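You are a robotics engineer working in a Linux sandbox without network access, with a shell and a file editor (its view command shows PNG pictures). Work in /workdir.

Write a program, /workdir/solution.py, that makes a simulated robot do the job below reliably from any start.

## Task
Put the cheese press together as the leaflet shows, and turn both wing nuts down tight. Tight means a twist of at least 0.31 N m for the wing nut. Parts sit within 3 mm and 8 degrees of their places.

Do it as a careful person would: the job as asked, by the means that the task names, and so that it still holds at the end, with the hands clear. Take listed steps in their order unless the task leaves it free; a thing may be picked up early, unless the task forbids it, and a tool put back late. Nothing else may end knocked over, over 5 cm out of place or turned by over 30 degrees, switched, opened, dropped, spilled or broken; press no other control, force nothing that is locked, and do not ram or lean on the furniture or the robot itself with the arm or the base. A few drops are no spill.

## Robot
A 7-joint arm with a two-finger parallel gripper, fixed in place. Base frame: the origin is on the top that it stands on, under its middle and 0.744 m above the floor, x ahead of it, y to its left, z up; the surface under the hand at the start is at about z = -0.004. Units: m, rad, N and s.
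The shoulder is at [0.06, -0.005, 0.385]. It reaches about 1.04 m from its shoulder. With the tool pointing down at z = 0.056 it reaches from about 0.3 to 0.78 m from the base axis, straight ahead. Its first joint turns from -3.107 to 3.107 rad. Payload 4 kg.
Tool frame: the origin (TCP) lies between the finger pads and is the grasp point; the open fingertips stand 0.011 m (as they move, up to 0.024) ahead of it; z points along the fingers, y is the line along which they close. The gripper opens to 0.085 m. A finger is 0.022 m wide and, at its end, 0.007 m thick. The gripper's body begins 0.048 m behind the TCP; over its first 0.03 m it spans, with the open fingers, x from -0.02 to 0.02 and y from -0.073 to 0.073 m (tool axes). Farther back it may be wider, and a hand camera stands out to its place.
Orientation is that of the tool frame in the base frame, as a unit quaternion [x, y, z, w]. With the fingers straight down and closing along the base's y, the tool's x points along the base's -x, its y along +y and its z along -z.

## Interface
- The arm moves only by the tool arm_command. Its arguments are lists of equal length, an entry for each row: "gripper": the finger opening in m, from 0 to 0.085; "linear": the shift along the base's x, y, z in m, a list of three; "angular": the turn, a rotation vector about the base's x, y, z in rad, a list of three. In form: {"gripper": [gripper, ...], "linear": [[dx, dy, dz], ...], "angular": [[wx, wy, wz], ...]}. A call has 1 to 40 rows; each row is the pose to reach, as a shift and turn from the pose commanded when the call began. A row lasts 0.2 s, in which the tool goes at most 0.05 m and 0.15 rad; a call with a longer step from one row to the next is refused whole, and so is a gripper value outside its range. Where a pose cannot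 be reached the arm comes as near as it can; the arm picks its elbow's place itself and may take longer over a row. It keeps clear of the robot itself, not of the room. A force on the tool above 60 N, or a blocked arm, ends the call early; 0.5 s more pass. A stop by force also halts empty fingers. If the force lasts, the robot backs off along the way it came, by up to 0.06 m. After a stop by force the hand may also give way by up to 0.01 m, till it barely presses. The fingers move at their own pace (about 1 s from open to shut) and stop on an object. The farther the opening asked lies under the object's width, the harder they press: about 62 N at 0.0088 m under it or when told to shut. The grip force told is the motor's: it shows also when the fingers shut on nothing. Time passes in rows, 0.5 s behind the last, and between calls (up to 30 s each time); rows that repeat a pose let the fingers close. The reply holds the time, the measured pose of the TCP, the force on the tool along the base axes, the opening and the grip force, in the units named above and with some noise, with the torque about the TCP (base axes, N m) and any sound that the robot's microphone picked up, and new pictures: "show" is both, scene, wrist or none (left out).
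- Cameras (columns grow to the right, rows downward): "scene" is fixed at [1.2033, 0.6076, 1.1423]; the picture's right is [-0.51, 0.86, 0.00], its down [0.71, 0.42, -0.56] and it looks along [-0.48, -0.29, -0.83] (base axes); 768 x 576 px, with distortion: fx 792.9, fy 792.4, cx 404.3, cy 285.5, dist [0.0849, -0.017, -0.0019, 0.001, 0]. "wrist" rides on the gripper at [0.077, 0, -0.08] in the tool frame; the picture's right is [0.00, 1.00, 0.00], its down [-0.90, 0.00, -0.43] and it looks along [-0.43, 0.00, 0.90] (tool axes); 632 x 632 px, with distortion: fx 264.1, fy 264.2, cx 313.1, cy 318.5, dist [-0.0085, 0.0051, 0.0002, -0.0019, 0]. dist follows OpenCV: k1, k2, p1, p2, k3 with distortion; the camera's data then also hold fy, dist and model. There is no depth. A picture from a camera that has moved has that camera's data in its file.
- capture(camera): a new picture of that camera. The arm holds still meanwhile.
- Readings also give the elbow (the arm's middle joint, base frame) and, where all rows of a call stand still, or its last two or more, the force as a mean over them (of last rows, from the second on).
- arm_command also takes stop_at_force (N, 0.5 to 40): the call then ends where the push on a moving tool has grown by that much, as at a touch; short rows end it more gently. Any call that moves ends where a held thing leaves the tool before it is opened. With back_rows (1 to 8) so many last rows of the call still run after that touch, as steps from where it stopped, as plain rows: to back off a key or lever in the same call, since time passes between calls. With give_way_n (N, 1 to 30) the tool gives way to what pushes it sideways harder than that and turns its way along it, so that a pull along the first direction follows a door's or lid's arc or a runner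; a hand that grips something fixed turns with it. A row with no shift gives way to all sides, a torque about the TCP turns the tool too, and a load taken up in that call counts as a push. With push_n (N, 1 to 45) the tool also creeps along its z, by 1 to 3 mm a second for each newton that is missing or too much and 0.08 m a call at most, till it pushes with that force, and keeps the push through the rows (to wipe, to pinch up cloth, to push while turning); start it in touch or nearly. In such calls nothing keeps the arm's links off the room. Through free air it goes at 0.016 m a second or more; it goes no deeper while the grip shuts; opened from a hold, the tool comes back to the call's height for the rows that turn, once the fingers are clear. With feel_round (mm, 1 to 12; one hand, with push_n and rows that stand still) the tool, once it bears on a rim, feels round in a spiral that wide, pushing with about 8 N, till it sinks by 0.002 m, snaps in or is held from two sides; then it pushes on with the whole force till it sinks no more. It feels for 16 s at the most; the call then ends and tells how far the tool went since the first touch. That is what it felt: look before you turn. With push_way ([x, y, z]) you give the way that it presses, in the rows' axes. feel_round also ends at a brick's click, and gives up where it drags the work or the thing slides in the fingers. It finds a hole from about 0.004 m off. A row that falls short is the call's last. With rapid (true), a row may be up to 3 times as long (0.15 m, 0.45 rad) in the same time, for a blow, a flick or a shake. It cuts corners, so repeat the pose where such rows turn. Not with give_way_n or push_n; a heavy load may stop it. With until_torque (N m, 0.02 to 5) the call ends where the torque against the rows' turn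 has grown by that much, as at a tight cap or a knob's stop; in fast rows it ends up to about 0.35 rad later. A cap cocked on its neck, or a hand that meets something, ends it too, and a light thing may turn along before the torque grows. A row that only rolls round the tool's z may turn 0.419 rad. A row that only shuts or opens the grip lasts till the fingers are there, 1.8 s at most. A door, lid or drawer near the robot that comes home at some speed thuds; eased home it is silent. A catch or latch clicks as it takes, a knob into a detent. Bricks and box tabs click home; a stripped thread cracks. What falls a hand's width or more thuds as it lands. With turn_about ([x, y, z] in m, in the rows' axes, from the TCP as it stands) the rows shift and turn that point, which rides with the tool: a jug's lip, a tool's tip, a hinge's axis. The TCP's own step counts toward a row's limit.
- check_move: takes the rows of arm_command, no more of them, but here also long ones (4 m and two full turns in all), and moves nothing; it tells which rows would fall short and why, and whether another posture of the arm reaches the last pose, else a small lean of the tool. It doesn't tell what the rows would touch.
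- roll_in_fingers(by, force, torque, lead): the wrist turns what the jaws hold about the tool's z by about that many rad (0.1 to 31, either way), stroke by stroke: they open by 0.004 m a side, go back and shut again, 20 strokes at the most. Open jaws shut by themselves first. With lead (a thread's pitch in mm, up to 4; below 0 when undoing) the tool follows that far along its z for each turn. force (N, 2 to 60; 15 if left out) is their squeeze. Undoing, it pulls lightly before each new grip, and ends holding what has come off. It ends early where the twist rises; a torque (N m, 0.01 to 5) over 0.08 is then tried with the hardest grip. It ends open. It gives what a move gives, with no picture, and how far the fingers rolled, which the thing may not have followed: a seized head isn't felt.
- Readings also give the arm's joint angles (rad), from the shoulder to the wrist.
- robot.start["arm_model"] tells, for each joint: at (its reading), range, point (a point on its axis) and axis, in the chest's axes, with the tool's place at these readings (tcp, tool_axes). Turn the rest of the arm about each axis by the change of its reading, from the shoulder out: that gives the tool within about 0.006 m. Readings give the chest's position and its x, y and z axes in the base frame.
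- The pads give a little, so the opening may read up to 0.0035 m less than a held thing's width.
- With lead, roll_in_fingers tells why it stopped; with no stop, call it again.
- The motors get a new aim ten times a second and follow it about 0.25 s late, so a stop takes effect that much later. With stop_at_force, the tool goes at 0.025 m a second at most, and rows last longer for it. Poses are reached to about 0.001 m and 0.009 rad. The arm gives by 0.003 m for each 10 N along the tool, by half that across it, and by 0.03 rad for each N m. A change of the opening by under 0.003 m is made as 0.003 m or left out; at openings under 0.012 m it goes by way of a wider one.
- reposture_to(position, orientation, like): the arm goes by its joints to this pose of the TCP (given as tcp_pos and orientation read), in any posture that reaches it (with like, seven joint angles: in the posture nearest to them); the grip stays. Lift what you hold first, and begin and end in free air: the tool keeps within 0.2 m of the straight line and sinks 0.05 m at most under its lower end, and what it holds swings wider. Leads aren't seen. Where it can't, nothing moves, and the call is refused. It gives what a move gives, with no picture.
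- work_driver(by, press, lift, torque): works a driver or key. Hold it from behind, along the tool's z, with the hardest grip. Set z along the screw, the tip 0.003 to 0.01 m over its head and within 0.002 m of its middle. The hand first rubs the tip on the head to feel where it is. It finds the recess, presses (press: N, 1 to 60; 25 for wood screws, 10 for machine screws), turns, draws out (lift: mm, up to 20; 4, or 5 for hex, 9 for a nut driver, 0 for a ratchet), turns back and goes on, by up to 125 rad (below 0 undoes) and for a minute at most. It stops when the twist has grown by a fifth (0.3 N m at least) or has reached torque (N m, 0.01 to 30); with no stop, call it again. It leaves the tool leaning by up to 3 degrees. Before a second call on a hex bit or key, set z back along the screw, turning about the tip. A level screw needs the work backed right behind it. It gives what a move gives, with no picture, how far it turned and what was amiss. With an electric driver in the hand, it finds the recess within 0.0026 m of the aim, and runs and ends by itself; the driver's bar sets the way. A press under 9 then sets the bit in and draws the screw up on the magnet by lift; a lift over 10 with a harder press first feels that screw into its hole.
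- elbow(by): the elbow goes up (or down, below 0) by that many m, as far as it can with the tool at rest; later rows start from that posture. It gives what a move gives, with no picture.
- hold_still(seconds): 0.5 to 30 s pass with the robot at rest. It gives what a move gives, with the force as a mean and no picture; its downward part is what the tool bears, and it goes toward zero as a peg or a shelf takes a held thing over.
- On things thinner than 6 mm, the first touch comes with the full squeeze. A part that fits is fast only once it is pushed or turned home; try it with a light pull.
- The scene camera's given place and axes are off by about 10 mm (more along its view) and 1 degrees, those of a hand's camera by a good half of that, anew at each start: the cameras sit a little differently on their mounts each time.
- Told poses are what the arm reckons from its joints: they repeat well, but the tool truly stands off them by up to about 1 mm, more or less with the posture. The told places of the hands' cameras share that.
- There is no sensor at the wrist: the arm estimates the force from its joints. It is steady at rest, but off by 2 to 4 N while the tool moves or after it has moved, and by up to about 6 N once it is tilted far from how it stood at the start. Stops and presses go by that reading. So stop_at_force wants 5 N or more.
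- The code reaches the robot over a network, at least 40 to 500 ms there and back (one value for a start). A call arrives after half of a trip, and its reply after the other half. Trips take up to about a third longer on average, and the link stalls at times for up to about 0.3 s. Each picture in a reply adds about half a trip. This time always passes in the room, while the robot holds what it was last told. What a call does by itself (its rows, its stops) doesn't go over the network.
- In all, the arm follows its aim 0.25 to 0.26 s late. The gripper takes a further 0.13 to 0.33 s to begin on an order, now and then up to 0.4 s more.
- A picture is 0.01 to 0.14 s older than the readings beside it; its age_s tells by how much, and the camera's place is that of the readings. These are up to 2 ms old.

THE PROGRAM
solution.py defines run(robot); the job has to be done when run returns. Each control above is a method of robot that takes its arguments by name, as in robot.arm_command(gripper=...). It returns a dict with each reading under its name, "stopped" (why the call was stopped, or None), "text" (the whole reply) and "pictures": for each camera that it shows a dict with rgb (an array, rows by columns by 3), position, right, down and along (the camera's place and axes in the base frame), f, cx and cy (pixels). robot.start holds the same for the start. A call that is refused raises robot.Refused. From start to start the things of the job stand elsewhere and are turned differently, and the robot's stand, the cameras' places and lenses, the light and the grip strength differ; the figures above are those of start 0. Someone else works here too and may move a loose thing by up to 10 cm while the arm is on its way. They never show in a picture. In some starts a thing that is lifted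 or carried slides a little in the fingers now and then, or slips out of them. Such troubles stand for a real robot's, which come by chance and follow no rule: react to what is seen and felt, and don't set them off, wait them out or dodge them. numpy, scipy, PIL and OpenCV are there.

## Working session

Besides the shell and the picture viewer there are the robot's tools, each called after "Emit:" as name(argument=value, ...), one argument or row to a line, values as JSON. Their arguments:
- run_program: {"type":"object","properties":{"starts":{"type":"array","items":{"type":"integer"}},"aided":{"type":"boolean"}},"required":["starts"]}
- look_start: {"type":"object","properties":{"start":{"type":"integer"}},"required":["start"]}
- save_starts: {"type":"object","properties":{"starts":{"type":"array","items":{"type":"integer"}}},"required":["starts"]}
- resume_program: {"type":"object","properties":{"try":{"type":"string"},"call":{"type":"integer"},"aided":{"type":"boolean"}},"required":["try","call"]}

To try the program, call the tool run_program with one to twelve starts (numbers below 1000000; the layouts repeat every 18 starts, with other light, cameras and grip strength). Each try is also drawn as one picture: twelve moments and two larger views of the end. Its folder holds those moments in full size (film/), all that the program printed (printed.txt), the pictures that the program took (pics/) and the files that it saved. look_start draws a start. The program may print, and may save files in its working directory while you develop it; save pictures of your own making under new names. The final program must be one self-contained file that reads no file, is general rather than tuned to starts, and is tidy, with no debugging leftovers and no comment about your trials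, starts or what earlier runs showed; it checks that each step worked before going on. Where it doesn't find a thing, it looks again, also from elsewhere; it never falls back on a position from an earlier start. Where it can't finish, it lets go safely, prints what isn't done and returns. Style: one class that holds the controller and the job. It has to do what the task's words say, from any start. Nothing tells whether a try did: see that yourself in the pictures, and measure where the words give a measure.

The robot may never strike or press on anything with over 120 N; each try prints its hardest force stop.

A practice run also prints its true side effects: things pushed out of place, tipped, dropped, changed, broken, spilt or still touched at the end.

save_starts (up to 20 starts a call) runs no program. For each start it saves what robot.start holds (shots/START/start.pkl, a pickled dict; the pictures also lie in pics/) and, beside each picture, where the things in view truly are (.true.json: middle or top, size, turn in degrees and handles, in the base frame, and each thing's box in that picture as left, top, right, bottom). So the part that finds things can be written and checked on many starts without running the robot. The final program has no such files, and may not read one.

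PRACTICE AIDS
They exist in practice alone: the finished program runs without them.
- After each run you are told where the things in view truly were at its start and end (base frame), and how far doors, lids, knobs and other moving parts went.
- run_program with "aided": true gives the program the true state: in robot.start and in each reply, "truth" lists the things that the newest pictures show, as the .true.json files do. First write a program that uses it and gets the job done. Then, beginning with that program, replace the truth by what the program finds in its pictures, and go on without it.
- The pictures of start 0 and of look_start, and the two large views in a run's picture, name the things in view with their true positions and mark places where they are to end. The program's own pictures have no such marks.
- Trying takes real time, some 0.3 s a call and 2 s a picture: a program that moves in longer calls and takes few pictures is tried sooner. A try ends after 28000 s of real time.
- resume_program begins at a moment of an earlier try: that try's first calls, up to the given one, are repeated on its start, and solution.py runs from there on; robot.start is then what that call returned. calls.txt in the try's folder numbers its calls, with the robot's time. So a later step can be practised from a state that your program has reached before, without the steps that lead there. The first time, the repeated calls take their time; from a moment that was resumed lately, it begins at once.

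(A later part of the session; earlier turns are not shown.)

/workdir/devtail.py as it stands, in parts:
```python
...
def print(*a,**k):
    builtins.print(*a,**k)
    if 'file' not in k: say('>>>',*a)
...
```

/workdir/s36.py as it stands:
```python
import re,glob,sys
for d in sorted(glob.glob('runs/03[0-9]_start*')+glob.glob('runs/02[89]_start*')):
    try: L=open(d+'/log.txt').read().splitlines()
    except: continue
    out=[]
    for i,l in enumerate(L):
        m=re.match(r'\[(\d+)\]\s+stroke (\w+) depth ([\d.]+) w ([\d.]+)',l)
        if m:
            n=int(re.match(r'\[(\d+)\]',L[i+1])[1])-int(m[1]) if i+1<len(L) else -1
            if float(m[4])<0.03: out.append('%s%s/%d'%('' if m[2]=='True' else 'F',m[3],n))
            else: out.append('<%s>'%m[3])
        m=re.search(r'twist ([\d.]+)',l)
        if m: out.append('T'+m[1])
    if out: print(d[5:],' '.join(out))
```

Emit:
run_program(
  starts=[100,101,102,103,104,105,106,107],
)

```text
start 100: the program ran to its end; ended at 1599 s after 753 calls; force stops 0; side effects: none; picture: runs/038_start100/film.png
truly, at the start (base frame, m): cheese press stand middle [0.397, 0.02, 0.098], turned -175.0 degrees; whey pan middle [0.591, 0.083, 0.007], turned -175.0 degrees; cheese mould middle [0.602, -0.045, 0.031], turned 4.0 degrees; follower disc middle [0.722, -0.025, 0.022], turned -175.0 degrees; pusher block middle [0.7, 0.069, 0.04], turned -94.0 degrees; pressure bar middle [0.818, 0.108, 0.006], turned -83.0 degrees; top bar middle [0.748, -0.129, 0.002], turned 2.0 degrees; coil spring middle [0.529, -0.13, 0.016], turned -27.0 degrees; thrust collar middle [0.765, 0.063, 0.002], turned 66.0 degrees; coil spring middle [0.797, -0.046, 0.016], turned -109.0 degrees; thrust collar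 middle [0.591, 0.083, 0.005], turned 95.0 degrees; wing nut middle [0.698, -0.087, 0.009], turned 5.0 degrees; wing nut middle [0.71, 0.146, 0.004], turned 120.0 degrees; cheese press leaflet middle [0.407, -0.28, 0.126], turned -174.0 degrees
truly, at the end (base frame, m): cheese press stand middle [0.398, 0.02, 0.098], turned -175.0 degrees; whey pan middle [0.398, 0.02, 0.036], turned 177.0 degrees; cheese mould middle [0.397, 0.02, 0.064], turned -7.0 degrees; follower disc middle [0.397, 0.021, 0.058], turned -169.0 degrees; pusher block middle [0.397, 0.021, 0.084], turned -134.0 degrees; pressure bar middle [0.397, 0.02, 0.125], turned -175.0 degrees; top bar middle [0.397, 0.02, 0.176], turned 5.0 degrees; coil spring middle [0.487, 0.029, 0.152], turned 8.0 degrees; thrust collar middle [0.307, 0.012, 0.185], turned 73.0 degrees; coil spring middle [0.308, 0.012, 0.153], turned 153.0 degrees; thrust collar middle [0.487, 0.029, 0.185], turned 52.0 degrees; wing nut middle [0.308, 0.012, 0.201], turned 46.0 degrees; wing nut middle [0.487, 0.028, 0.201], turned 122.0 degrees; cheese press leaflet middle [0.407, -0.28, 0.126], turned -174.0 degrees
The press is put together, and both wing nuts are tight.

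start 101: the program ran to its end; ended at 1656 s after 763 calls; force stops 0; side effects: none; picture: runs/038_start101/film.png
truly, at the start (base frame, m): cheese press stand middle [0.422, 0.036, 0.101], turned 178.0 degrees; whey pan middle [0.623, 0.076, 0.009], turned 178.0 degrees; cheese mould middle [0.623, -0.087, 0.034], turned 4.0 degrees; follower disc middle [0.74, -0.047, 0.025], turned 178.0 degrees; pusher block middle [0.723, 0.054, 0.042], turned -92.0 degrees; pressure bar middle [0.862, 0.013, 0.008], turned 77.0 degrees; top bar middle [0.801, -0.159, 0.005], turned -6.0 degrees; coil spring middle [0.772, 0.081, 0.019], turned -16.0 degrees; thrust collar middle [0.794, 0.039, 0.004], turned 86.0 degrees; coil spring middle [0.779, -0.112, 0.019], turned -93.0 degrees; thrust collar middle [0.623, 0.076, 0.008], turned 88.0 degrees; wing nut middle [0.461, -0.096, 0.007], turned 167.0 degrees; wing nut middle [0.732, 0.013, 0.011], turned 178.0 degrees
truly, at the end (base frame, m): cheese press stand middle [0.424, 0.035, 0.101], turned 178.0 degrees; whey pan middle [0.423, 0.035, 0.039], turned 176.0 degrees; cheese mould middle [0.424, 0.035, 0.067], turned 29.0 degrees; follower disc middle [0.424, 0.035, 0.061], turned -124.0 degrees; pusher block middle [0.423, 0.035, 0.087], turned -53.0 degrees; pressure bar middle [0.424, 0.035, 0.129], turned -2.0 degrees; top bar middle [0.424, 0.035, 0.18], turned -3.0 degrees; coil spring middle [0.333, 0.039, 0.156], turned 103.0 degrees; thrust collar middle [0.514, 0.031, 0.189], turned 69.0 degrees; coil spring middle [0.514, 0.031, 0.156], turned -78.0 degrees; thrust collar middle [0.333, 0.038, 0.188], turned 107.0 degrees; wing nut middle [0.333, 0.039, 0.204], turned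 134.0 degrees; wing nut middle [0.514, 0.031, 0.205], turned 0.0 degrees; cheese press leaflet middle [0.386, -0.261, 0.124], turned 174.0 degrees
The press is put together, and both wing nuts are tight.

start 102: the program ran to its end; ended at 1832 s after 724 calls; force stops 0; side effects: none; picture: runs/038_start102/film.png
truly, at the start (base frame, m): cheese press stand middle [0.385, 0.086, 0.103], turned 177.0 degrees; whey pan middle [0.587, 0.121, 0.008], turned 177.0 degrees; cheese mould middle [0.573, -0.026, 0.034], turned 0.0 degrees; follower disc middle [0.701, -0.005, 0.024], turned 87.0 degrees; pusher block middle [0.686, 0.096, 0.042], turned -93.0 degrees; pressure bar middle [0.827, 0.137, 0.007], turned 91.0 degrees; top bar middle [0.747, -0.121, 0.003], turned -2.0 degrees; coil spring middle [0.749, 0.085, 0.018], turned -130.0 degrees; thrust collar middle [0.817, -0.043, 0.002], turned 17.0 degrees; coil spring middle [0.751, -0.07, 0.018], turned -89.0 degrees; thrust collar middle [0.587, 0.121, 0.006], turned 87.0 degrees; wing nut middle [0.668, -0.063, 0.01], turned -3.0 degrees; wing nut middle [0.702, 0.148, 0.005], turned 11.0 degrees; cheese press leaflet middle [0.363, -0.217, 0.123], turned 177.0 degrees
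truly, at the end (base frame, m): cheese press stand middle [0.386, 0.085, 0.103], turned 176.0 degrees; whey pan middle [0.386, 0.086, 0.038], turned 174.0 degrees; cheese mould middle [0.386, 0.086, 0.068], turned 26.0 degrees; follower disc middle [0.386, 0.085, 0.062], turned 68.0 degrees; pusher block middle [0.386, 0.085, 0.089], turned -66.0 degrees; pressure bar middle [0.386, 0.086, 0.132], turned -4.0 degrees; top bar middle [0.386, 0.086, 0.185], turned -4.0 degrees; coil spring middle [0.292, 0.092, 0.161], turned -118.0 degrees; thrust collar middle [0.48, 0.08, 0.195], turned 11.0 degrees; coil spring middle [0.48, 0.079, 0.161], turned 11.0 degrees; thrust collar middle [0.291, 0.092, 0.195], turned 70.0 degrees; wing nut middle [0.291, 0.092, 0.211], turned 98.0 degrees; wing nut middle [0.48, 0.079, 0.211], turned 167.0 degrees; cheese press leaflet middle [0.363, -0.217, 0.123], turned 177.0 degrees
Setback: the fingers missed the pressure bar.
The press is put together, and both wing nuts are tight.

start 103: the program ran to its end; ended at 4282 s after 1164 calls; force stops 0; side effects: none; picture: runs/038_start103/film.png
truly, at the start (base frame, m): cheese press stand middle [0.374, 0.085, 0.102], turned -179.0 degrees; whey pan middle [0.573, 0.134, 0.008], turned -179.0 degrees; cheese mould middle [0.574, -0.003, 0.033], turned 4.0 degrees; follower disc middle [0.695, 0.016, 0.024], turned -179.0 degrees; pusher block middle [0.68, 0.167, 0.042], turned -6.0 degrees; pressure bar middle [0.813, 0.11, 0.007], turned 91.0 degrees; top bar middle [0.728, -0.112, 0.003], turned 4.0 degrees; coil spring middle [0.766, 0.049, 0.018], turned 105.0 degrees; thrust collar middle [0.416, -0.05, 0.002], turned -87.0 degrees; coil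 spring middle [0.758, 0.182, 0.018], turned -110.0 degrees; thrust collar middle [0.573, 0.134, 0.006], turned 91.0 degrees; wing nut middle [0.344, -0.045, 0.005], turned 91.0 degrees; wing nut middle [0.7, 0.083, 0.01], turned 177.0 degrees; cheese press leaflet middle [0.375, -0.228, 0.127], turned -179.0 degrees
truly, at the end (base frame, m): cheese press stand middle [0.374, 0.085, 0.102], turned -179.0 degrees; whey pan middle [0.373, 0.086, 0.038], turned 152.0 degrees; cheese mould middle [0.373, 0.085, 0.068], turned 34.0 degrees; follower disc middle [0.374, 0.085, 0.062], turned -133.0 degrees; pusher block middle [0.374, 0.085, 0.089], turned 25.0 degrees; pressure bar middle [0.654, 0.068, 0.015], turned -70.0 degrees; top bar middle [0.728, -0.112, 0.003], turned 4.0 degrees; coil spring middle [0.766, 0.049, 0.018], turned 105.0 degrees; thrust collar middle [0.416, -0.05, 0.002], turned -87.0 degrees; coil spring middle [0.758, 0.182, 0.018], turned -110.0 degrees; thrust collar middle [0.475, -0.074, 0.002], turned 113.0 degrees; wing nut middle [0.344, -0.045, 0.005], turned 91.0 degrees; wing nut middle [0.701, 0.084, 0.01], turned 176.0 degrees; cheese press leaflet middle [0.375, -0.228, 0.127], turned -179.0 degrees
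Setback: the pressure bar is not in sight.
Setback: the pressure bar is not in sight.
Setback: the pressure bar is not in sight.
Setback: the pressure bar is not in sight.
Setback: the pressure bar is not in sight.
Setback: the pressure bar is not in sight.
Setback: the pressure bar is not in sight.
Setback: the pressure bar cannot be brought into a good grip.
Not done: fitting the pressure bar, fitting the spring, fitting the spring, fitting the top bar, fitting the collar, fitting the collar, fitting the nut, fitting the nut, turning the wing nuts down tight.

start 104: the program ran to its end; ended at 1506 s after 750 calls; force stops 0; side effects: none; picture: runs/038_start104/film.png
truly, at the start (base frame, m): cheese press stand middle [0.395, 0.078, 0.094], turned -178.0 degrees; whey pan middle [0.594, 0.129, 0.003], turned -178.0 degrees; cheese mould middle [0.593, -0.003, 0.028], turned -3.0 degrees; follower disc middle [0.71, -0.005, 0.019], turned 172.0 degrees; pusher block middle [0.694, 0.112, 0.036], turned -88.0 degrees; pressure bar middle [0.816, 0.068, 0.002], turned 94.0 degrees; top bar middle [0.765, -0.092, -0.002], turned -2.0 degrees; coil spring middle [0.776, 0.054, 0.012], turned 92.0 degrees; thrust collar middle [0.756, 0.099, -0.002], turned 92.0 degrees; coil spring middle [0.745, 0.142, 0.012], turned -39.0 degrees; thrust collar middle [0.594, 0.129, 0.002], turned 92.0 degrees; wing nut middle [0.442, -0.071, 0.001], turned -92.0 degrees; wing nut middle [0.705, 0.072, 0.005], turned -178.0 degrees; cheese press leaflet middle [0.391, -0.225, 0.117], turned -176.0 degrees
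truly, at the end (base frame, m): cheese press stand middle [0.395, 0.078, 0.094], turned -178.0 degrees; whey pan middle [0.394, 0.079, 0.032], turned -177.0 degrees; cheese mould middle [0.394, 0.078, 0.06], turned 29.0 degrees; follower disc middle [0.394, 0.078, 0.055], turned -141.0 degrees; pusher block middle [0.394, 0.077, 0.08], turned -56.0 degrees; pressure bar middle [0.394, 0.078, 0.121], turned 2.0 degrees; top bar middle [0.395, 0.078, 0.172], turned 2.0 degrees; coil spring middle [0.304, 0.076, 0.149], turned 65.0 degrees; thrust collar middle [0.304, 0.076, 0.182], turned 64.0 degrees; coil spring middle [0.484, 0.081, 0.148], turned 52.0 degrees; thrust collar middle [0.484, 0.081, 0.181], turned 151.0 degrees; wing nut middle [0.485, 0.081, 0.196], turned 86.0 degrees; wing nut middle [0.305, 0.075, 0.197], turned 55.0 degrees; cheese press leaflet middle [0.391, -0.225, 0.117], turned -176.0 degrees
The press is put together, and both wing nuts are tight.

start 105: the program ran to its end; ended at 1511 s after 743 calls; force stops 0; side effects: none; picture: runs/038_start105/film.png
truly, at the start (base frame, m): cheese press stand middle [0.39, 0.065, 0.097], turned -179.0 degrees; whey pan middle [0.591, 0.096, 0.008], turned -180.0 degrees; cheese mould middle [0.596, -0.041, 0.032], turned 2.0 degrees; follower disc middle [0.711, -0.003, 0.024], turned -179.0 degrees; pusher block middle [0.689, 0.097, 0.04], turned -179.0 degrees; pressure bar middle [0.828, 0.095, 0.007], turned -85.0 degrees; top bar middle [0.72, -0.123, 0.004], turned -3.0 degrees; coil spring middle [0.738, 0.165, 0.018], turned 43.0 degrees; thrust collar middle [0.682, 0.15, 0.003], turned -65.0 degrees; coil spring middle [0.779, -0.004, 0.018], turned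 -101.0 degrees; thrust collar middle [0.591, 0.096, 0.007], turned 90.0 degrees; wing nut middle [0.763, 0.089, 0.006], turned 168.0 degrees; wing nut middle [0.7, 0.057, 0.01], turned -179.0 degrees; cheese press leaflet middle [0.392, -0.232, 0.123], turned 174.0 degrees
truly, at the end (base frame, m): cheese press stand middle [0.389, 0.064, 0.097], turned 180.0 degrees; whey pan middle [0.388, 0.064, 0.037], turned 165.0 degrees; cheese mould middle [0.389, 0.064, 0.064], turned 31.0 degrees; follower disc middle [0.389, 0.063, 0.059], turned -149.0 degrees; pusher block middle [0.389, 0.064, 0.083], turned -134.0 degrees; pressure bar middle [0.389, 0.064, 0.124], turned 180.0 degrees; top bar middle [0.389, 0.064, 0.173], turned -1.0 degrees; coil spring middle [0.477, 0.063, 0.15], turned 42.0 degrees; thrust collar middle [0.301, 0.065, 0.182], turned -78.0 degrees; coil spring middle [0.301, 0.065, 0.151], turned 168.0 degrees; thrust collar middle [0.477, 0.064, 0.182], turned 90.0 degrees; wing nut middle [0.301, 0.064, 0.198], turned 107.0 degrees; wing nut middle [0.477, 0.063, 0.197], turned 52.0 degrees; cheese press leaflet middle [0.392, -0.232, 0.123], turned 174.0 degrees
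The press is put together, and both wing nuts are tight.

start 106: the program ran to its end; ended at 1571 s after 686 calls; force stops 0; side effects: none; picture: runs/038_start106/film.png
truly, at the start (base frame, m): cheese press stand middle [0.305, 0.261, 0.09], turned -137.0 degrees; whey pan middle [0.42, 0.431, 0.001], turned -137.0 degrees; cheese mould middle [0.507, 0.338, 0.025], turned 47.0 degrees; follower disc middle [0.589, 0.425, 0.016], turned -137.0 degrees; pusher block middle [0.471, 0.536, 0.033], turned -135.0 degrees; pressure bar middle [0.743, 0.408, 0.0], turned -58.0 degrees; top bar middle [0.604, 0.304, -0.004], turned -139.0 degrees; coil spring middle [0.542, 0.496, 0.01], turned 170.0 degrees; thrust collar middle [0.522, 0.575, -0.005], turned 79.0 degrees; coil spring middle [0.645, 0.395, 0.01], turned -47.0 degrees; thrust collar middle [0.42, 0.431, -0.001], turned 133.0 degrees; wing nut middle [0.609, 0.361, 0.002], turned 43.0 degrees; wing nut middle [0.617, 0.519, -0.002], turned 25.0 degrees
truly, at the end (base frame, m): cheese press stand middle [0.306, 0.26, 0.09], turned -137.0 degrees; whey pan middle [0.305, 0.26, 0.029], turned -154.0 degrees; cheese mould middle [0.306, 0.26, 0.056], turned 91.0 degrees; follower disc middle [0.306, 0.259, 0.051], turned -48.0 degrees; pusher block middle [0.306, 0.259, 0.076], turned -92.0 degrees; pressure bar middle [0.305, 0.259, 0.116], turned -137.0 degrees; top bar middle [0.305, 0.26, 0.166], turned -137.0 degrees; coil spring middle [0.37, 0.32, 0.143], turned 167.0 degrees; thrust collar middle [0.241, 0.199, 0.175], turned 16.0 degrees; coil spring middle [0.241, 0.199, 0.143], turned -50.0 degrees; thrust collar middle [0.37, 0.32, 0.175], turned 177.0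 degrees; wing nut middle [0.37, 0.32, 0.19], turned 95.0 degrees; wing nut middle [0.241, 0.199, 0.19], turned -69.0 degrees; cheese press leaflet middle [0.52, 0.042, 0.115], turned -137.0 degrees
The press is put together, and both wing nuts are tight.

start 107: the program ran to its end; ended at 1441 s after 638 calls; force stops 0; side effects: none; picture: runs/038_start107/film.png
truly, at the start (base frame, m): cheese press stand middle [0.331, 0.209, 0.1], turned -129.0 degrees; whey pan middle [0.422, 0.393, 0.009], turned 141.0 degrees; cheese mould middle [0.525, 0.302, 0.034], turned 53.0 degrees; follower disc middle [0.591, 0.41, 0.025], turned 141.0 degrees; pusher block middle [0.501, 0.458, 0.042], turned -39.0 degrees; pressure bar middle [0.621, 0.54, 0.008], turned 156.0 degrees; top bar middle [0.72, 0.363, 0.004], turned 34.0 degrees; coil spring middle [0.475, 0.514, 0.018], turned -6.0 degrees; thrust collar middle [0.538, 0.186, 0.004], turned -89.0 degrees; coil spring middle [0.496, 0.543, 0.018], turned 139.0 degrees; thrust collar middle [0.422, 0.393, 0.007], turned 141.0 degrees; wing nut middle [0.619, 0.349, 0.011], turned 51.0 degrees; wing nut middle [0.538, 0.44, 0.011], turned -129.0 degrees
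truly, at the end (base frame, m): cheese press stand middle [0.333, 0.207, 0.1], turned -129.0 degrees; whey pan middle [0.333, 0.207, 0.038], turned 132.0 degrees; cheese mould middle [0.333, 0.208, 0.066], turned 44.0 degrees; follower disc middle [0.334, 0.208, 0.061], turned 147.0 degrees; pusher block middle [0.334, 0.207, 0.086], turned -107.0 degrees; pressure bar middle [0.334, 0.207, 0.127], turned -129.0 degrees; top bar middle [0.333, 0.207, 0.179], turned 52.0 degrees; coil spring middle [0.389, 0.278, 0.155], turned -29.0 degrees; thrust collar middle [0.278, 0.136, 0.187], turned -155.0 degrees; coil spring middle [0.278, 0.136, 0.155], turned 131.0 degrees; thrust collar middle [0.389, 0.278, 0.188], turned 162.0 degrees; wing nut middle [0.277, 0.137, 0.203], turned 72.0 degrees; wing nut middle [0.39, 0.277, 0.203], turned 84.0 degrees; cheese press leaflet middle [0.576, 0.028, 0.128], turned -129.0 degrees
The press is put together, and both wing nuts are tight.
```

```bash
cd /workdir; python3 s36.py | grep ^038; grep -n "pressure bar', 0" -A45 runs/038_start103/log.txt | cut -c1-230; grep -n "pressure bar', 0" -A22 runs/038_start102/log.txt | cut -c1-200
```

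```text
038_start100 <3.42> F3.61/5 F5.80/4 <6.04> F6.23/4 <8.20> 8.29/19 T0.52 <7.84> 7.88/21 7.89/21 7.90/24 T0.49 8.31/18 T0.52 7.91/18 T0.45
038_start101 <8.02> F8.21/4 <9.55> 9.69/32 T0.85 <8.00> 8.02/18 T0.50 9.70/38 9.71/21 T0.58 8.03/26 T0.51
038_start102 <7.64> 7.65/18 T0.54 <8.10> 8.11/18 T0.47 7.65/23 T0.46 8.11/18 T0.50
038_start104 <9.90> 9.93/23 T0.48 <7.84> 7.85/28 T0.48 9.93/26 9.94/32 9.95/19 T0.55 7.85/20 T0.59
038_start105 <9.29> 9.29/34 T0.62 <8.40> 8.41/28 T0.69 9.30/32 T0.50 8.41/27 8.42/29 T0.75
038_start106 <7.79> 7.81/23 T0.59 <7.72> 7.75/18 T0.49 7.82/23 T0.46 7.76/24 T0.55
038_start107 <6.43> F6.62/4 <6.90> 7.07/19 T0.55 <7.86> 7.91/18 T0.56 7.09/24 T0.68 7.93/23 T0.75
40:[160] ===== ('pressure bar', 0) t 352.0
41-[166] found pressure bar [812.7 109.7   7.7] yaw 91 tilt 0 sc 0.55 
42-[166]   pick direct False lean 0 skew 9 yaw 91 p [-0.   2.6 27.1]
43-[176]   held w 35.3 (33.7) hold [-0.5  2.7 26.8] q [ 0.1   1.41 -0.23  0.52  0.28  1.08  1.35]
44-[176]   set down pressure bar [675.   75.    7.7] yaw 22 tilt 0 sc 0.00
45-[186] found pressure bar [675.4  69.4  25.7] yaw -160 tilt 19 sc 0.62 
46-[186]   pick direct False lean 8 skew -18 yaw 20 p [ 0.   0.  24.6]
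47-[193]   held w 33.5 (33.7) hold [ 0.4 -0.  24.9] q [-0.19  1.15 -0.26  1.18 -0.13  0.84  0.55]
48-[193]   set down pressure bar [675.   75.    7.7] yaw 112 tilt 0 sc 0.00
49-[203] found pressure bar [661.5  69.9  15.5] yaw 115 tilt 90 sc 0.45 
50-[203]   drag [0.685 0.081 0.044] lean 0 0.06 [-0.036 -0.017  0.012]
51-[232] SURVEY [('pre', 0.52), ('top', 0.57), ('spr', 0.71), ('spr', 0.65), ('nut', 0.61), ('nut', 0.45), ('col', 0.64), ('col', 0.62)]
52-[238] found pressure bar [649.9  63.7  15.5] yaw -65 tilt 90 sc 0.44 
53-[238]   drag [0.626 0.053 0.044] lean 0 0.06 [0.036 0.017 0.012]
54-[267] SURVEY [('pre', 0.51), ('top', 0.59), ('spr', 0.72), ('spr', 0.67), ('nut', 0.58), ('nut', 0.44), ('col', 0.64), ('col', 0.63)]
55-[273] found pressure bar [661.   69.9  15.5] yaw 115 tilt 90 sc 0.44 
56-[273]   drag [0.637 0.059 0.044] lean 0 0.06 [0.036 0.017 0.012]
57-[302] SURVEY [('pre', 0.36), ('top', 0.58), ('spr', 0.71), ('spr', 0.67), ('nut', 0.61), ('nut', 0.37), ('col', 0.65), ('col', 0.63)]
58-[324] SURVEY [('pre', 0.31), ('top', 0.59), ('spr', 0.71), ('spr', 0.66), ('nut', 0.61), ('nut', 0.42), ('col', 0.66), ('col', 0.63)]
59-[358] SURVEY [('pre', 0.39), ('top', 0.59), ('spr', 0.7), ('spr', 0.69), ('nut', 0.57), ('nut', 0.38), ('col', 0.64), ('col', 0.62)]
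60-[358] >>> Setback: the pressure bar is not in sight.
61-[358] RECOVER t 1120.3
62-[376] SURVEY [('pre', 0.43), ('top', 0.57), ('spr', 0.7), ('spr', 0.68), ('nut', 0.57), ('nut', 0.39), ('col', 0.65), ('col', 0.59)]
63-[383]   seated False sc 0.15 [ 0.5 -0.8 -3. ] 
64:[383] ===== ('pressure bar', 0) t 1220.4
65-[407] SURVEY [('pre', 0.33), ('top', 0.6), ('spr', 0.71), ('spr', 0.66), ('nut', 0.59), ('nut', 0.41), ('col', 0.66), ('col', 0.63)]
66-[430] SURVEY [('pre', 0.32), ('top', 0.57), ('spr', 0.69), ('spr', 0.67), ('nut', 0.57), ('nut', 0.39), ('col', 0.63), ('col', 0.59)]
67-[461] SURVEY [('pre', 0.3), ('top', 0.58), ('spr', 0.71), ('spr', 0.68), ('nut', 0.61), ('nut', 0.37), ('col', 0.65), ('col', 0.64)]
68-[461] >>> Setback: the pressure bar is not in sight.
69-[461] RECOVER t 1525.9
70-[479] SURVEY [('pre', 0.32), ('top', 0.56), ('spr', 0.71), ('spr', 0.65), ('nut', 0.58), ('nut', 0.38), ('col', 0.64), ('col', 0.62)]
71-[485]   seated False sc 0.15 [ 0.5 -0.3 -3. ] 
72:[485] ===== ('pressure bar', 0) t 1625.8
73-[511] SURVEY [('pre', 0.33), ('top', 0.57), ('spr', 0.71), ('spr', 0.67), ('nut', 0.61), ('nut', 0.41), ('col', 0.65), ('col', 0.63)]
74-[534] SURVEY [('pre', 0.35), ('top', 0.58), ('spr', 0.7), ('spr', 0.68), ('nut', 0.59), ('nut', 0.38), ('col', 0.63), ('col', 0.61)]
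75-[560] SURVEY [('pre', 0.35), ('top', 0.59), ('spr', 0.68), ('spr', 0.68), ('nut', 0.62), ('nut', 0.39), ('col', 0.64), ('col', 0.6)]
76-[560] >>> Setback: the pressure bar is not in sight.
77-[560] RECOVER t 1894.4
78-[577] SURVEY [('pre', 0.32), ('top', 0.57), ('spr', 0.72), ('spr', 0.65), ('nut', 0.59), ('nut', 0.4), ('col', 0.65), ('col', 0.61)]
79-[583]   seated False sc 0.15 [ 0.6 -0.6 -3. ] 
80:[583] ===== ('pressure bar', 0) t 1991.2
81-[610] SURVEY [('pre', 0.33), ('top', 0.59), ('spr', 0.69), ('spr', 0.67), ('nut', 0.59), ('nut', 0.38), ('col', 0.65), ('col', 0.63)]
82-[636] SURVEY [('pre', 0.39), ('top', 0.58), ('spr', 0.69), ('spr', 0.69), ('nut', 0.59), ('nut', 0.4), ('col', 0.62), ('col', 0.59)]
83-[659] SURVEY [('pre', 0.33), ('top', 0.59), ('spr', 0.69), ('spr', 0.68), ('nut', 0.6), ('nut', 0.39), ('col', 0.65), ('col', 0.63)]
84-[659] >>> Setback: the pressure bar is not in sight.
85-[659] RECOVER t 2249.0
86-[678] SURVEY [('pre', 0.38), ('top', 0.59), ('spr', 0.71), ('spr', 0.68), ('nut', 0.6), ('nut', 0.37), ('col', 0.63), ('col', 0.6)]
87-[684]   seated False sc 0.15 [ 0.5 -0.1 -3. ] 
88:[684] ===== ('pressure bar', 0) t 2349.2
89-[706] SURVEY [('pre', 0.51), ('top', 0.58), ('spr', 0.7), ('spr', 0.7), ('nut', 0.55), ('nut', 0.38), ('col', 0.64), ('col', 0.6)]
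90-[728] SURVEY [('pre', 0.45), ('top', 0.59), ('spr', 0.68), ('spr', 0.68), ('nut', 0.58), ('nut', 0.37), ('col', 0.63), ('col', 0.61)]
91-[752] SURVEY [('pre', 0.51), ('top', 0.59), ('spr', 0.7), ('spr', 0.68), ('nut', 0.61), ('nut', 0.37), ('col', 0.65), ('col', 0.62)]
92-[752] >>> Setback: the pressure bar is not in sight.
93-[752] RECOVER t 2597.2
94-[770] SURVEY [('pre', 0.32), ('top', 0.6), ('spr', 0.72), ('spr', 0.67), ('nut', 0.59), ('nut', 0.38), ('col', 0.65), ('col', 0.63)]
95-[776]   seated False sc 0.15 [ 0.4 -0.7 -3. ] 
96:[776] ===== ('pressure bar', 0) t 2698.2
97-[800] SURVEY [('pre', 0.33), ('top', 0.58), ('spr', 0.7), ('spr', 0.66), ('nut', 0.57), ('nut', 0.39), ('col', 0.65), ('col', 0.63)]
98-[825] SURVEY [('pre', 0.44), ('top', 0.42), ('spr', 0.72), ('spr', 0.68), ('nut', 0.54), ('nut', 0.38), ('col', 0.63), ('col', 0.61)]
99-[848] SURVEY [('pre', 0.3), ('top', 0.59), ('spr', 0.69), ('spr', 0.68), ('nut', 0.61), ('nut', 0.36), ('col', 0.63), ('col', 0.61)]
100-[848] >>> Setback: the pressure bar is not in sight.
101-[848] RECOVER t 2955.0
102-[866] SURVEY [('pre', 0.33), ('top', 0.59), ('spr', 0.69), ('spr', 0.67), ('nut', 0.62), ('nut', 0.36), ('col', 0.63), ('col', 0.61)]
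103-[872]   seated False sc 0.14 [ 0.4 -1.1 -3. ] 
104:[872] ===== ('pressure bar', 0) t 3055.0
105-[899] SURVEY [('pre', 0.31), ('top', 0.57), ('spr', 0.71), ('spr', 0.64), ('nut', 0.56), ('nut', 0.39), ('col', 0.65), ('col', 0.62)]
106-[924] SURVEY [('pre', 0.5), ('top', 0.58), ('spr', 0.69), ('spr', 0.68), ('nut', 0.6), ('nut', 0.39), ('col', 0.65), ('col', 0.63)]
107-[936] found pressure bar [686.3  46.9  15.5] yaw -66 tilt 90 sc 0.36 
108-[936]   drag [ 0.743 -0.015  0.049] lean 0 0.0 [-0.036 -0.016  0.012]
109-[963] SURVEY [('pre', 0.43), ('top', 0.58), ('spr', 0.72), ('spr', 0.69), ('nut', 0.61), ('nut', 0.42), ('col', 0.65), ('col', 0.65)]
110-[969] found pressure bar [667.4  73.   15.5] yaw 111 tilt 90 sc 0.46 
111-[969]   drag [0.692 0.082 0.044] lean 0 0.06 [-0.037 -0.014  0.012]
112-[996] SURVEY [('pre', 0.31), ('top', 0.57), ('spr', 0.69), ('spr', 0.68), ('nut', 0.58), ('nut', 0.45), ('col', 0.63), ('col', 0.58)]
113-[1018] SURVEY [('pre', 0.36), ('top', 0.59), ('spr', 0.69), ('spr', 0.67), ('nut', 0.6), ('nut', 0.46), ('col', 0.64), ('col', 0.62)]
114-[1041] SURVEY [('pre', 0.4), ('top', 0.58), ('spr', 0.7), ('spr', 0.69), ('nut', 0.58), ('nut', 0.45), ('col', 0.64), ('col', 0.6)]
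115-[1041] >>> Setback: the pressure bar is not in sight.
116-[1041] RECOVER t 3719.8
117-[1059] SURVEY [('pre', 0.51), ('top', 0.58), ('spr', 0.71), ('spr', 0.69), ('nut', 0.6), ('nut', 0.46), ('col', 0.64), ('col', 0.64)]
118-[1065]   seated False sc 0.15 [ 0.2 -0.3 -3. ] 
119:[1065] ===== ('pressure bar', 0) t 3820.2
120-[1071] found pressure bar [654.3  67.4  15.5] yaw 110 tilt 90 sc 0.45 
121-[1071]   drag [0.679 0.077 0.044] lean 0 0.06 [-0.037 -0.014  0.012]
122-[1088] found pressure bar [642.2  61.8  15.5] yaw 110 tilt 90 sc 0.44 
123-[1088]   drag [0.618 0.053 0.044] lean 0 0.06 [0.037 0.014 0.012]
124-[1106] found pressure bar [652.7  67.2  15.5] yaw 111 tilt 90 sc 0.45 
125-[1106]   drag [0.677 0.076 0.044] lean 0 0.06 [-0.037 -0.014  0.012]
126-[1123] found pressure bar [641.3  63.1  15.5] yaw -70 tilt 90 sc 0.42 
127-[1123]   drag [0.617 0.054 0.044] lean 0 0.06 [0.038 0.014 0.012]
128-[1140] found pressure bar [653.3  67.   15.5] yaw 110 tilt 90 sc 0.44 
129-[1140]   drag [0.678 0.076 0.044] lean 0 0.06 [-0.038 -0.014  0.012]
130-[1157] found pressure bar [642.6  62.4  15.5] yaw -70 tilt 90 sc 0.42 
131-[1157]   drag [0.618 0.054 0.044] lean 0 0.06 [0.038 0.014 0.012]
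132-[1162] >>> Setback: the pressure bar cannot be brought into a good grip.
133-[1164] >>> Not done: fitting the pressure bar, fitting the spring, fitting the spring, fitting the top bar, fitting the collar, fitting the collar, fitting the nut, fitting the nut, turning the wing nuts down tight.
134-[1164] end t 4281.7 real 6235
40:[168] ===== ('pressure bar', 0) t 402.7
41-[174] found pressure bar [826.4 137.3   7.8] yaw 91 tilt 0 sc 0.62 
42-[174]   pick direct False lean 0 skew 14 yaw 91 p [ 0.   4.6 28.7]
43-[182] >>> Setback: the fingers missed the pressure bar.
44-[182] RECOVER t 445.8
45-[201] SURVEY [('pre', 0.66), ('top', 0.59), ('spr', 0.57), ('spr', 0.5), ('nut', 0.51), ('nut', 0.44), ('col', 0.65), ('col', 0.63)]
46-[207]   seated False sc 0.17 [-0.2 -1.  -3. ] 
47:[207] ===== ('pressure bar', 0) t 510.1
48-[216] found pressure bar [884.8  87.8   7.8] yaw 90 tilt 0 sc 0.63 
49-[216]   drag [0.912 0.088 0.032] lean 30 0.06 [-0.06  0.    0.  ]
50-[232] found pressure bar [831.5  88.    7.8] yaw 90 tilt 0 sc 0.63 
51-[232]   pick direct False lean 0 skew 9 yaw 90 p [-41.9   2.6  27.1]
52-[241]   held w 35.5 (33.8) hold [-41.8   2.6  26.7] q [ 0.03  1.47 -0.24  0.37  0.28  1.15  1.44]
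53-[241]   set down pressure bar [675.   25.    7.8] yaw 0 tilt 0 sc 0.00
54-[251] found pressure bar [675.1  24.7   7.8] yaw -0 tilt 0 sc 0.58 
55-[251]   pick direct True lean 0 skew 0 yaw -0 p [ 0.   0.  24.6]
56-[260]   held w 33.5 (33.8) hold [-0.  -0.  24.3] q [ 0.08  1.13  0.09  1.18 -0.11  0.83  0.03]
57-[262]   aim [385.   86.2 149.6] stand [385.   86.2] 177.29 deg sc 0.59 q [ 0.32  0.26  0.08  2.09 -0.03  0.79 -0.26]
58-[265]   aim [385.   86.2 149.6] stand [385.1  86.2] 177.25 deg sc 0.58 q [ 0.32  0.31  0.08  2.11 -0.04  0.72 -0.26]
59-[268]   lowered: off [-0.2  0.2 -0.7]
60-[271]   seated True sc 0.57 [-0.7  0.5 -3. ] 
61-[271] ===== ('spring', 1) t 676.1
62-[277] found spring [749.1  85.9  18.8] yaw 0 tilt 0 sc 0.59 
63-[277]   pick direct True lean 0 skew 0 yaw 15 p [ 0.   0.  40.9]
64-[284]   held w 17.5 (18.2) hold [ 0.3  0.1 41.1] q [ 0.11  1.3  -0.04  0.68  0.04  1.16  0.12]
65-[287]   aim [291.3  90.8 184.6] stand [385.   86.2] 177.28 deg sc 0.53 q [ 0.2   0.05 -0.18  2.28  0.01  0.81  0.09]
66-[290]   aim [291.3  90.7 184.6] stand [385.   86.1] 177.29 deg sc 0.54 q [ 0.21  0.1  -0.18  2.32  0.03  0.72  0.08]
67-[292]   lowered: off [-0.1 -0.4 -3.1]
68-[295]   seated True sc 0.70 [3.3 1.5 3. ] 
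69-[295] ===== ('spring', -1) t 735.0
```

View /workdir/runs/038_start103/film.png

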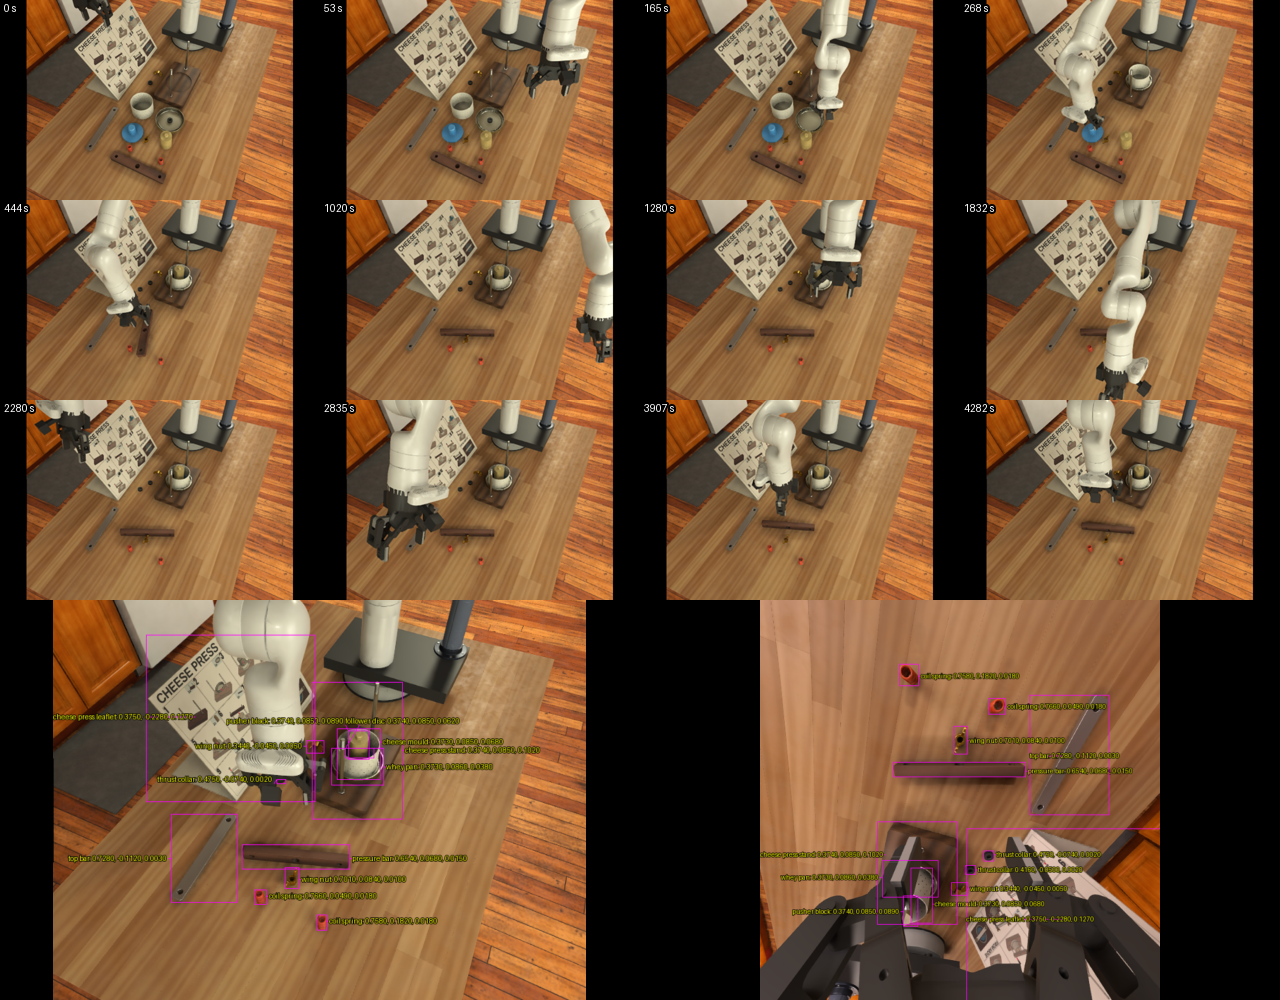

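```bash
cd /workdir && head -30 exp2.py; sed -n 497,502p runs/037_start40/calls.txt; python3 -c "
import pickle
S=pickle.load(open('runs/037_start40/states.pkl','rb')); print(list(S))"; grep -n "mount\|SURVEY" runs/038_start103/log.txt | head -3; python3 - <<'E'
import pickle,numpy as np
W=pickle.load(open('runs/038_start103/views.pkl','rb'))
last=None
for w in W[:60]:
    s=[(np.round(p.p[:2]*1000).tolist(),round(p.score,2),round(np.degrees(np.arccos(p.R[2,2])))) for p in w['loose'] if p.name=='nut']
    if s!=last: print(w['n'],w['who'],s)
    last=s
E
```

```text
from exp1 import *
import dev
from dev import make_part,fit,ON_TABLE,SHIFT_Z,view_of,make_map,candidates,bearing,TURN_X,TURN_Y,TURN_Z,SHIFT_X,SHIFT_Y,rot,Z
M=np.array([-0.3,-3.8,-7.3,0.35,5.7,3.1])/1000; ZV=-0.0016
def see(a,name,xy,R0=None,z=ZV,yaw=None,h=0.13):
    yaw=a.az(np.r_[xy,0]) if yaw is None else yaw
    c=np.array([*xy,h])-0.06*np.r_[dirv(yaw),0]
    a.go([a.p[0],a.p[1],max(a.p[2],0.28 if np.linalg.norm(a.p[:2]-ST)<0.2 else 0)])
    a.go([c[0],c[1],max(a.p[2],h)],down(yaw),g=0.085)
    a.go(c,down(yaw),hold=2,show='wrist'); v=view_of(a.last,M)
    ch=make_map([v],np.r_[xy,0],0.16 if 'bar' in name else 0.04,0.0015)
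    C=candidates(ch,make_part(name,[0,0,z],np.eye(3) if R0 is None else R0,1.0),np.arange(0,np.pi*(1 if R0 is None else 2),0.02 if 'bar' in name else 0.1) if dev.KINDS[name].length else [0],3)
    c=max([fit(c,[v],ON_TABLE) for c in C],key=lambda c:c.score); print('see',name,c.p,np.degrees(bearing(c.R[:,0])),c.score); return c
def upper(a):
    b=see(a,'pressure bar',[0.78,0.108]); y=bearing(b.R[:,0]); n=np.r_[dirv(y-np.pi/2),0]; n*=np.sign(n[0])
    lean=np.radians(22); R=rot(np.cross(n,Z)*lean)@down(y)
    w=0.05; low=-R[:,2]*tip(w)+Z*(w/2+0.007)*np.sin(lean)
    p=np.r_[b.p[:2],z0+0.001]+low
    a.go(p-R[:,2]*0.05,R,g=w); a.go(p,R,v=0.006,stop_at_force=10); a.say('lean down')
    a.grip(0.026); a.say('grip'); a.rel([0,0,0.01],hold=2,show='both'); a.rel(-n*0.11,v=0.03); a.rel([0,0,-0.02],v=0.004,stop_at_force=8); a.say('put'); a.grip(0.055); a.rel([0,0,0.08])
    b=see(a,'pressure bar',b.p[:2]-n[:2]*0.11); y=bearing(b.R[:,0])
    pick(a,b.p[:2],0.002,0.032,y,0.05)
    put(a,ST,SY,z0+0.2004+0.002+0.024+0.012,0.11,0.044,via=0.28,f=10)
    for s,xy in ((1,[0.797,-0.046]),(-1,[0.529,-0.13])):
        c=see(a,'spring',xy); print('spring'); pick(a,c.p[:2],0.018,0.0176,0.05,0.035,sq=0.004)
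        put(a,ST+s*U*0.0898,SY+1.57,z0+0.2004+0.018+0.024+0.015,0.09,0.03,via=0.29)
    b=see(a,'top bar',[0.748,-0.129]); y=bearing(b.R[:,0]); y=wrap(2*y)/2
    pick(a,b.p[:2],0.001,0.0246,y,0.045)
    put(a,ST,SY,z0+0.2004+0.001+0.024+0.012,0.06,0.04,via=0.28,f=10)
    for s,xy in ((1,[0.765,0.063]),(-1,[0.55,0.22])):
497 1107.4 s arm_command
498 1108.1 s arm_command
499 1108.9 s arm_command
500 1109.9 s arm_command
501 1114.0 s arm_command
502 1114.1 s capture
[403, 404, 433, 472, 502, 509, 546, 582, 589, 591, 593, 595, 597, 599, 601, 603, 609, 617, 623, 643, 664, 675, 709, 720, 749]
1:[30] mount [-4.3 -6.4  3.6 -3.3  7.5 -2.2] table -0.0013 scale 1.043 stand [373.7  85.5  15.9] yaw 1 tilt 0 sc 0.55 leaflet True scores [('pan', 0.52), ('mou', 0.57), ('fol', 0.62), ('pus', 0.55), ('pre', 0.62), ('top', 0.59), ('spr', 0.68), ('spr', 0.65), ('nut', 0.54), ('nut', 0.46), ('col', 0.63), ('col', 0.63)]
51:[232] SURVEY [('pre', 0.52), ('top', 0.57), ('spr', 0.71), ('spr', 0.65), ('nut', 0.61), ('nut', 0.45), ('col', 0.64), ('col', 0.62)]
54:[267] SURVEY [('pre', 0.51), ('top', 0.59), ('spr', 0.72), ('spr', 0.67), ('nut', 0.58), ('nut', 0.44), ('col', 0.64), ('col', 0.63)]
4 get_bearings []
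32 inspect [([333.0, -44.0], 0.54, 119), ([168.0, -141.0], 0.46, 119)]
```

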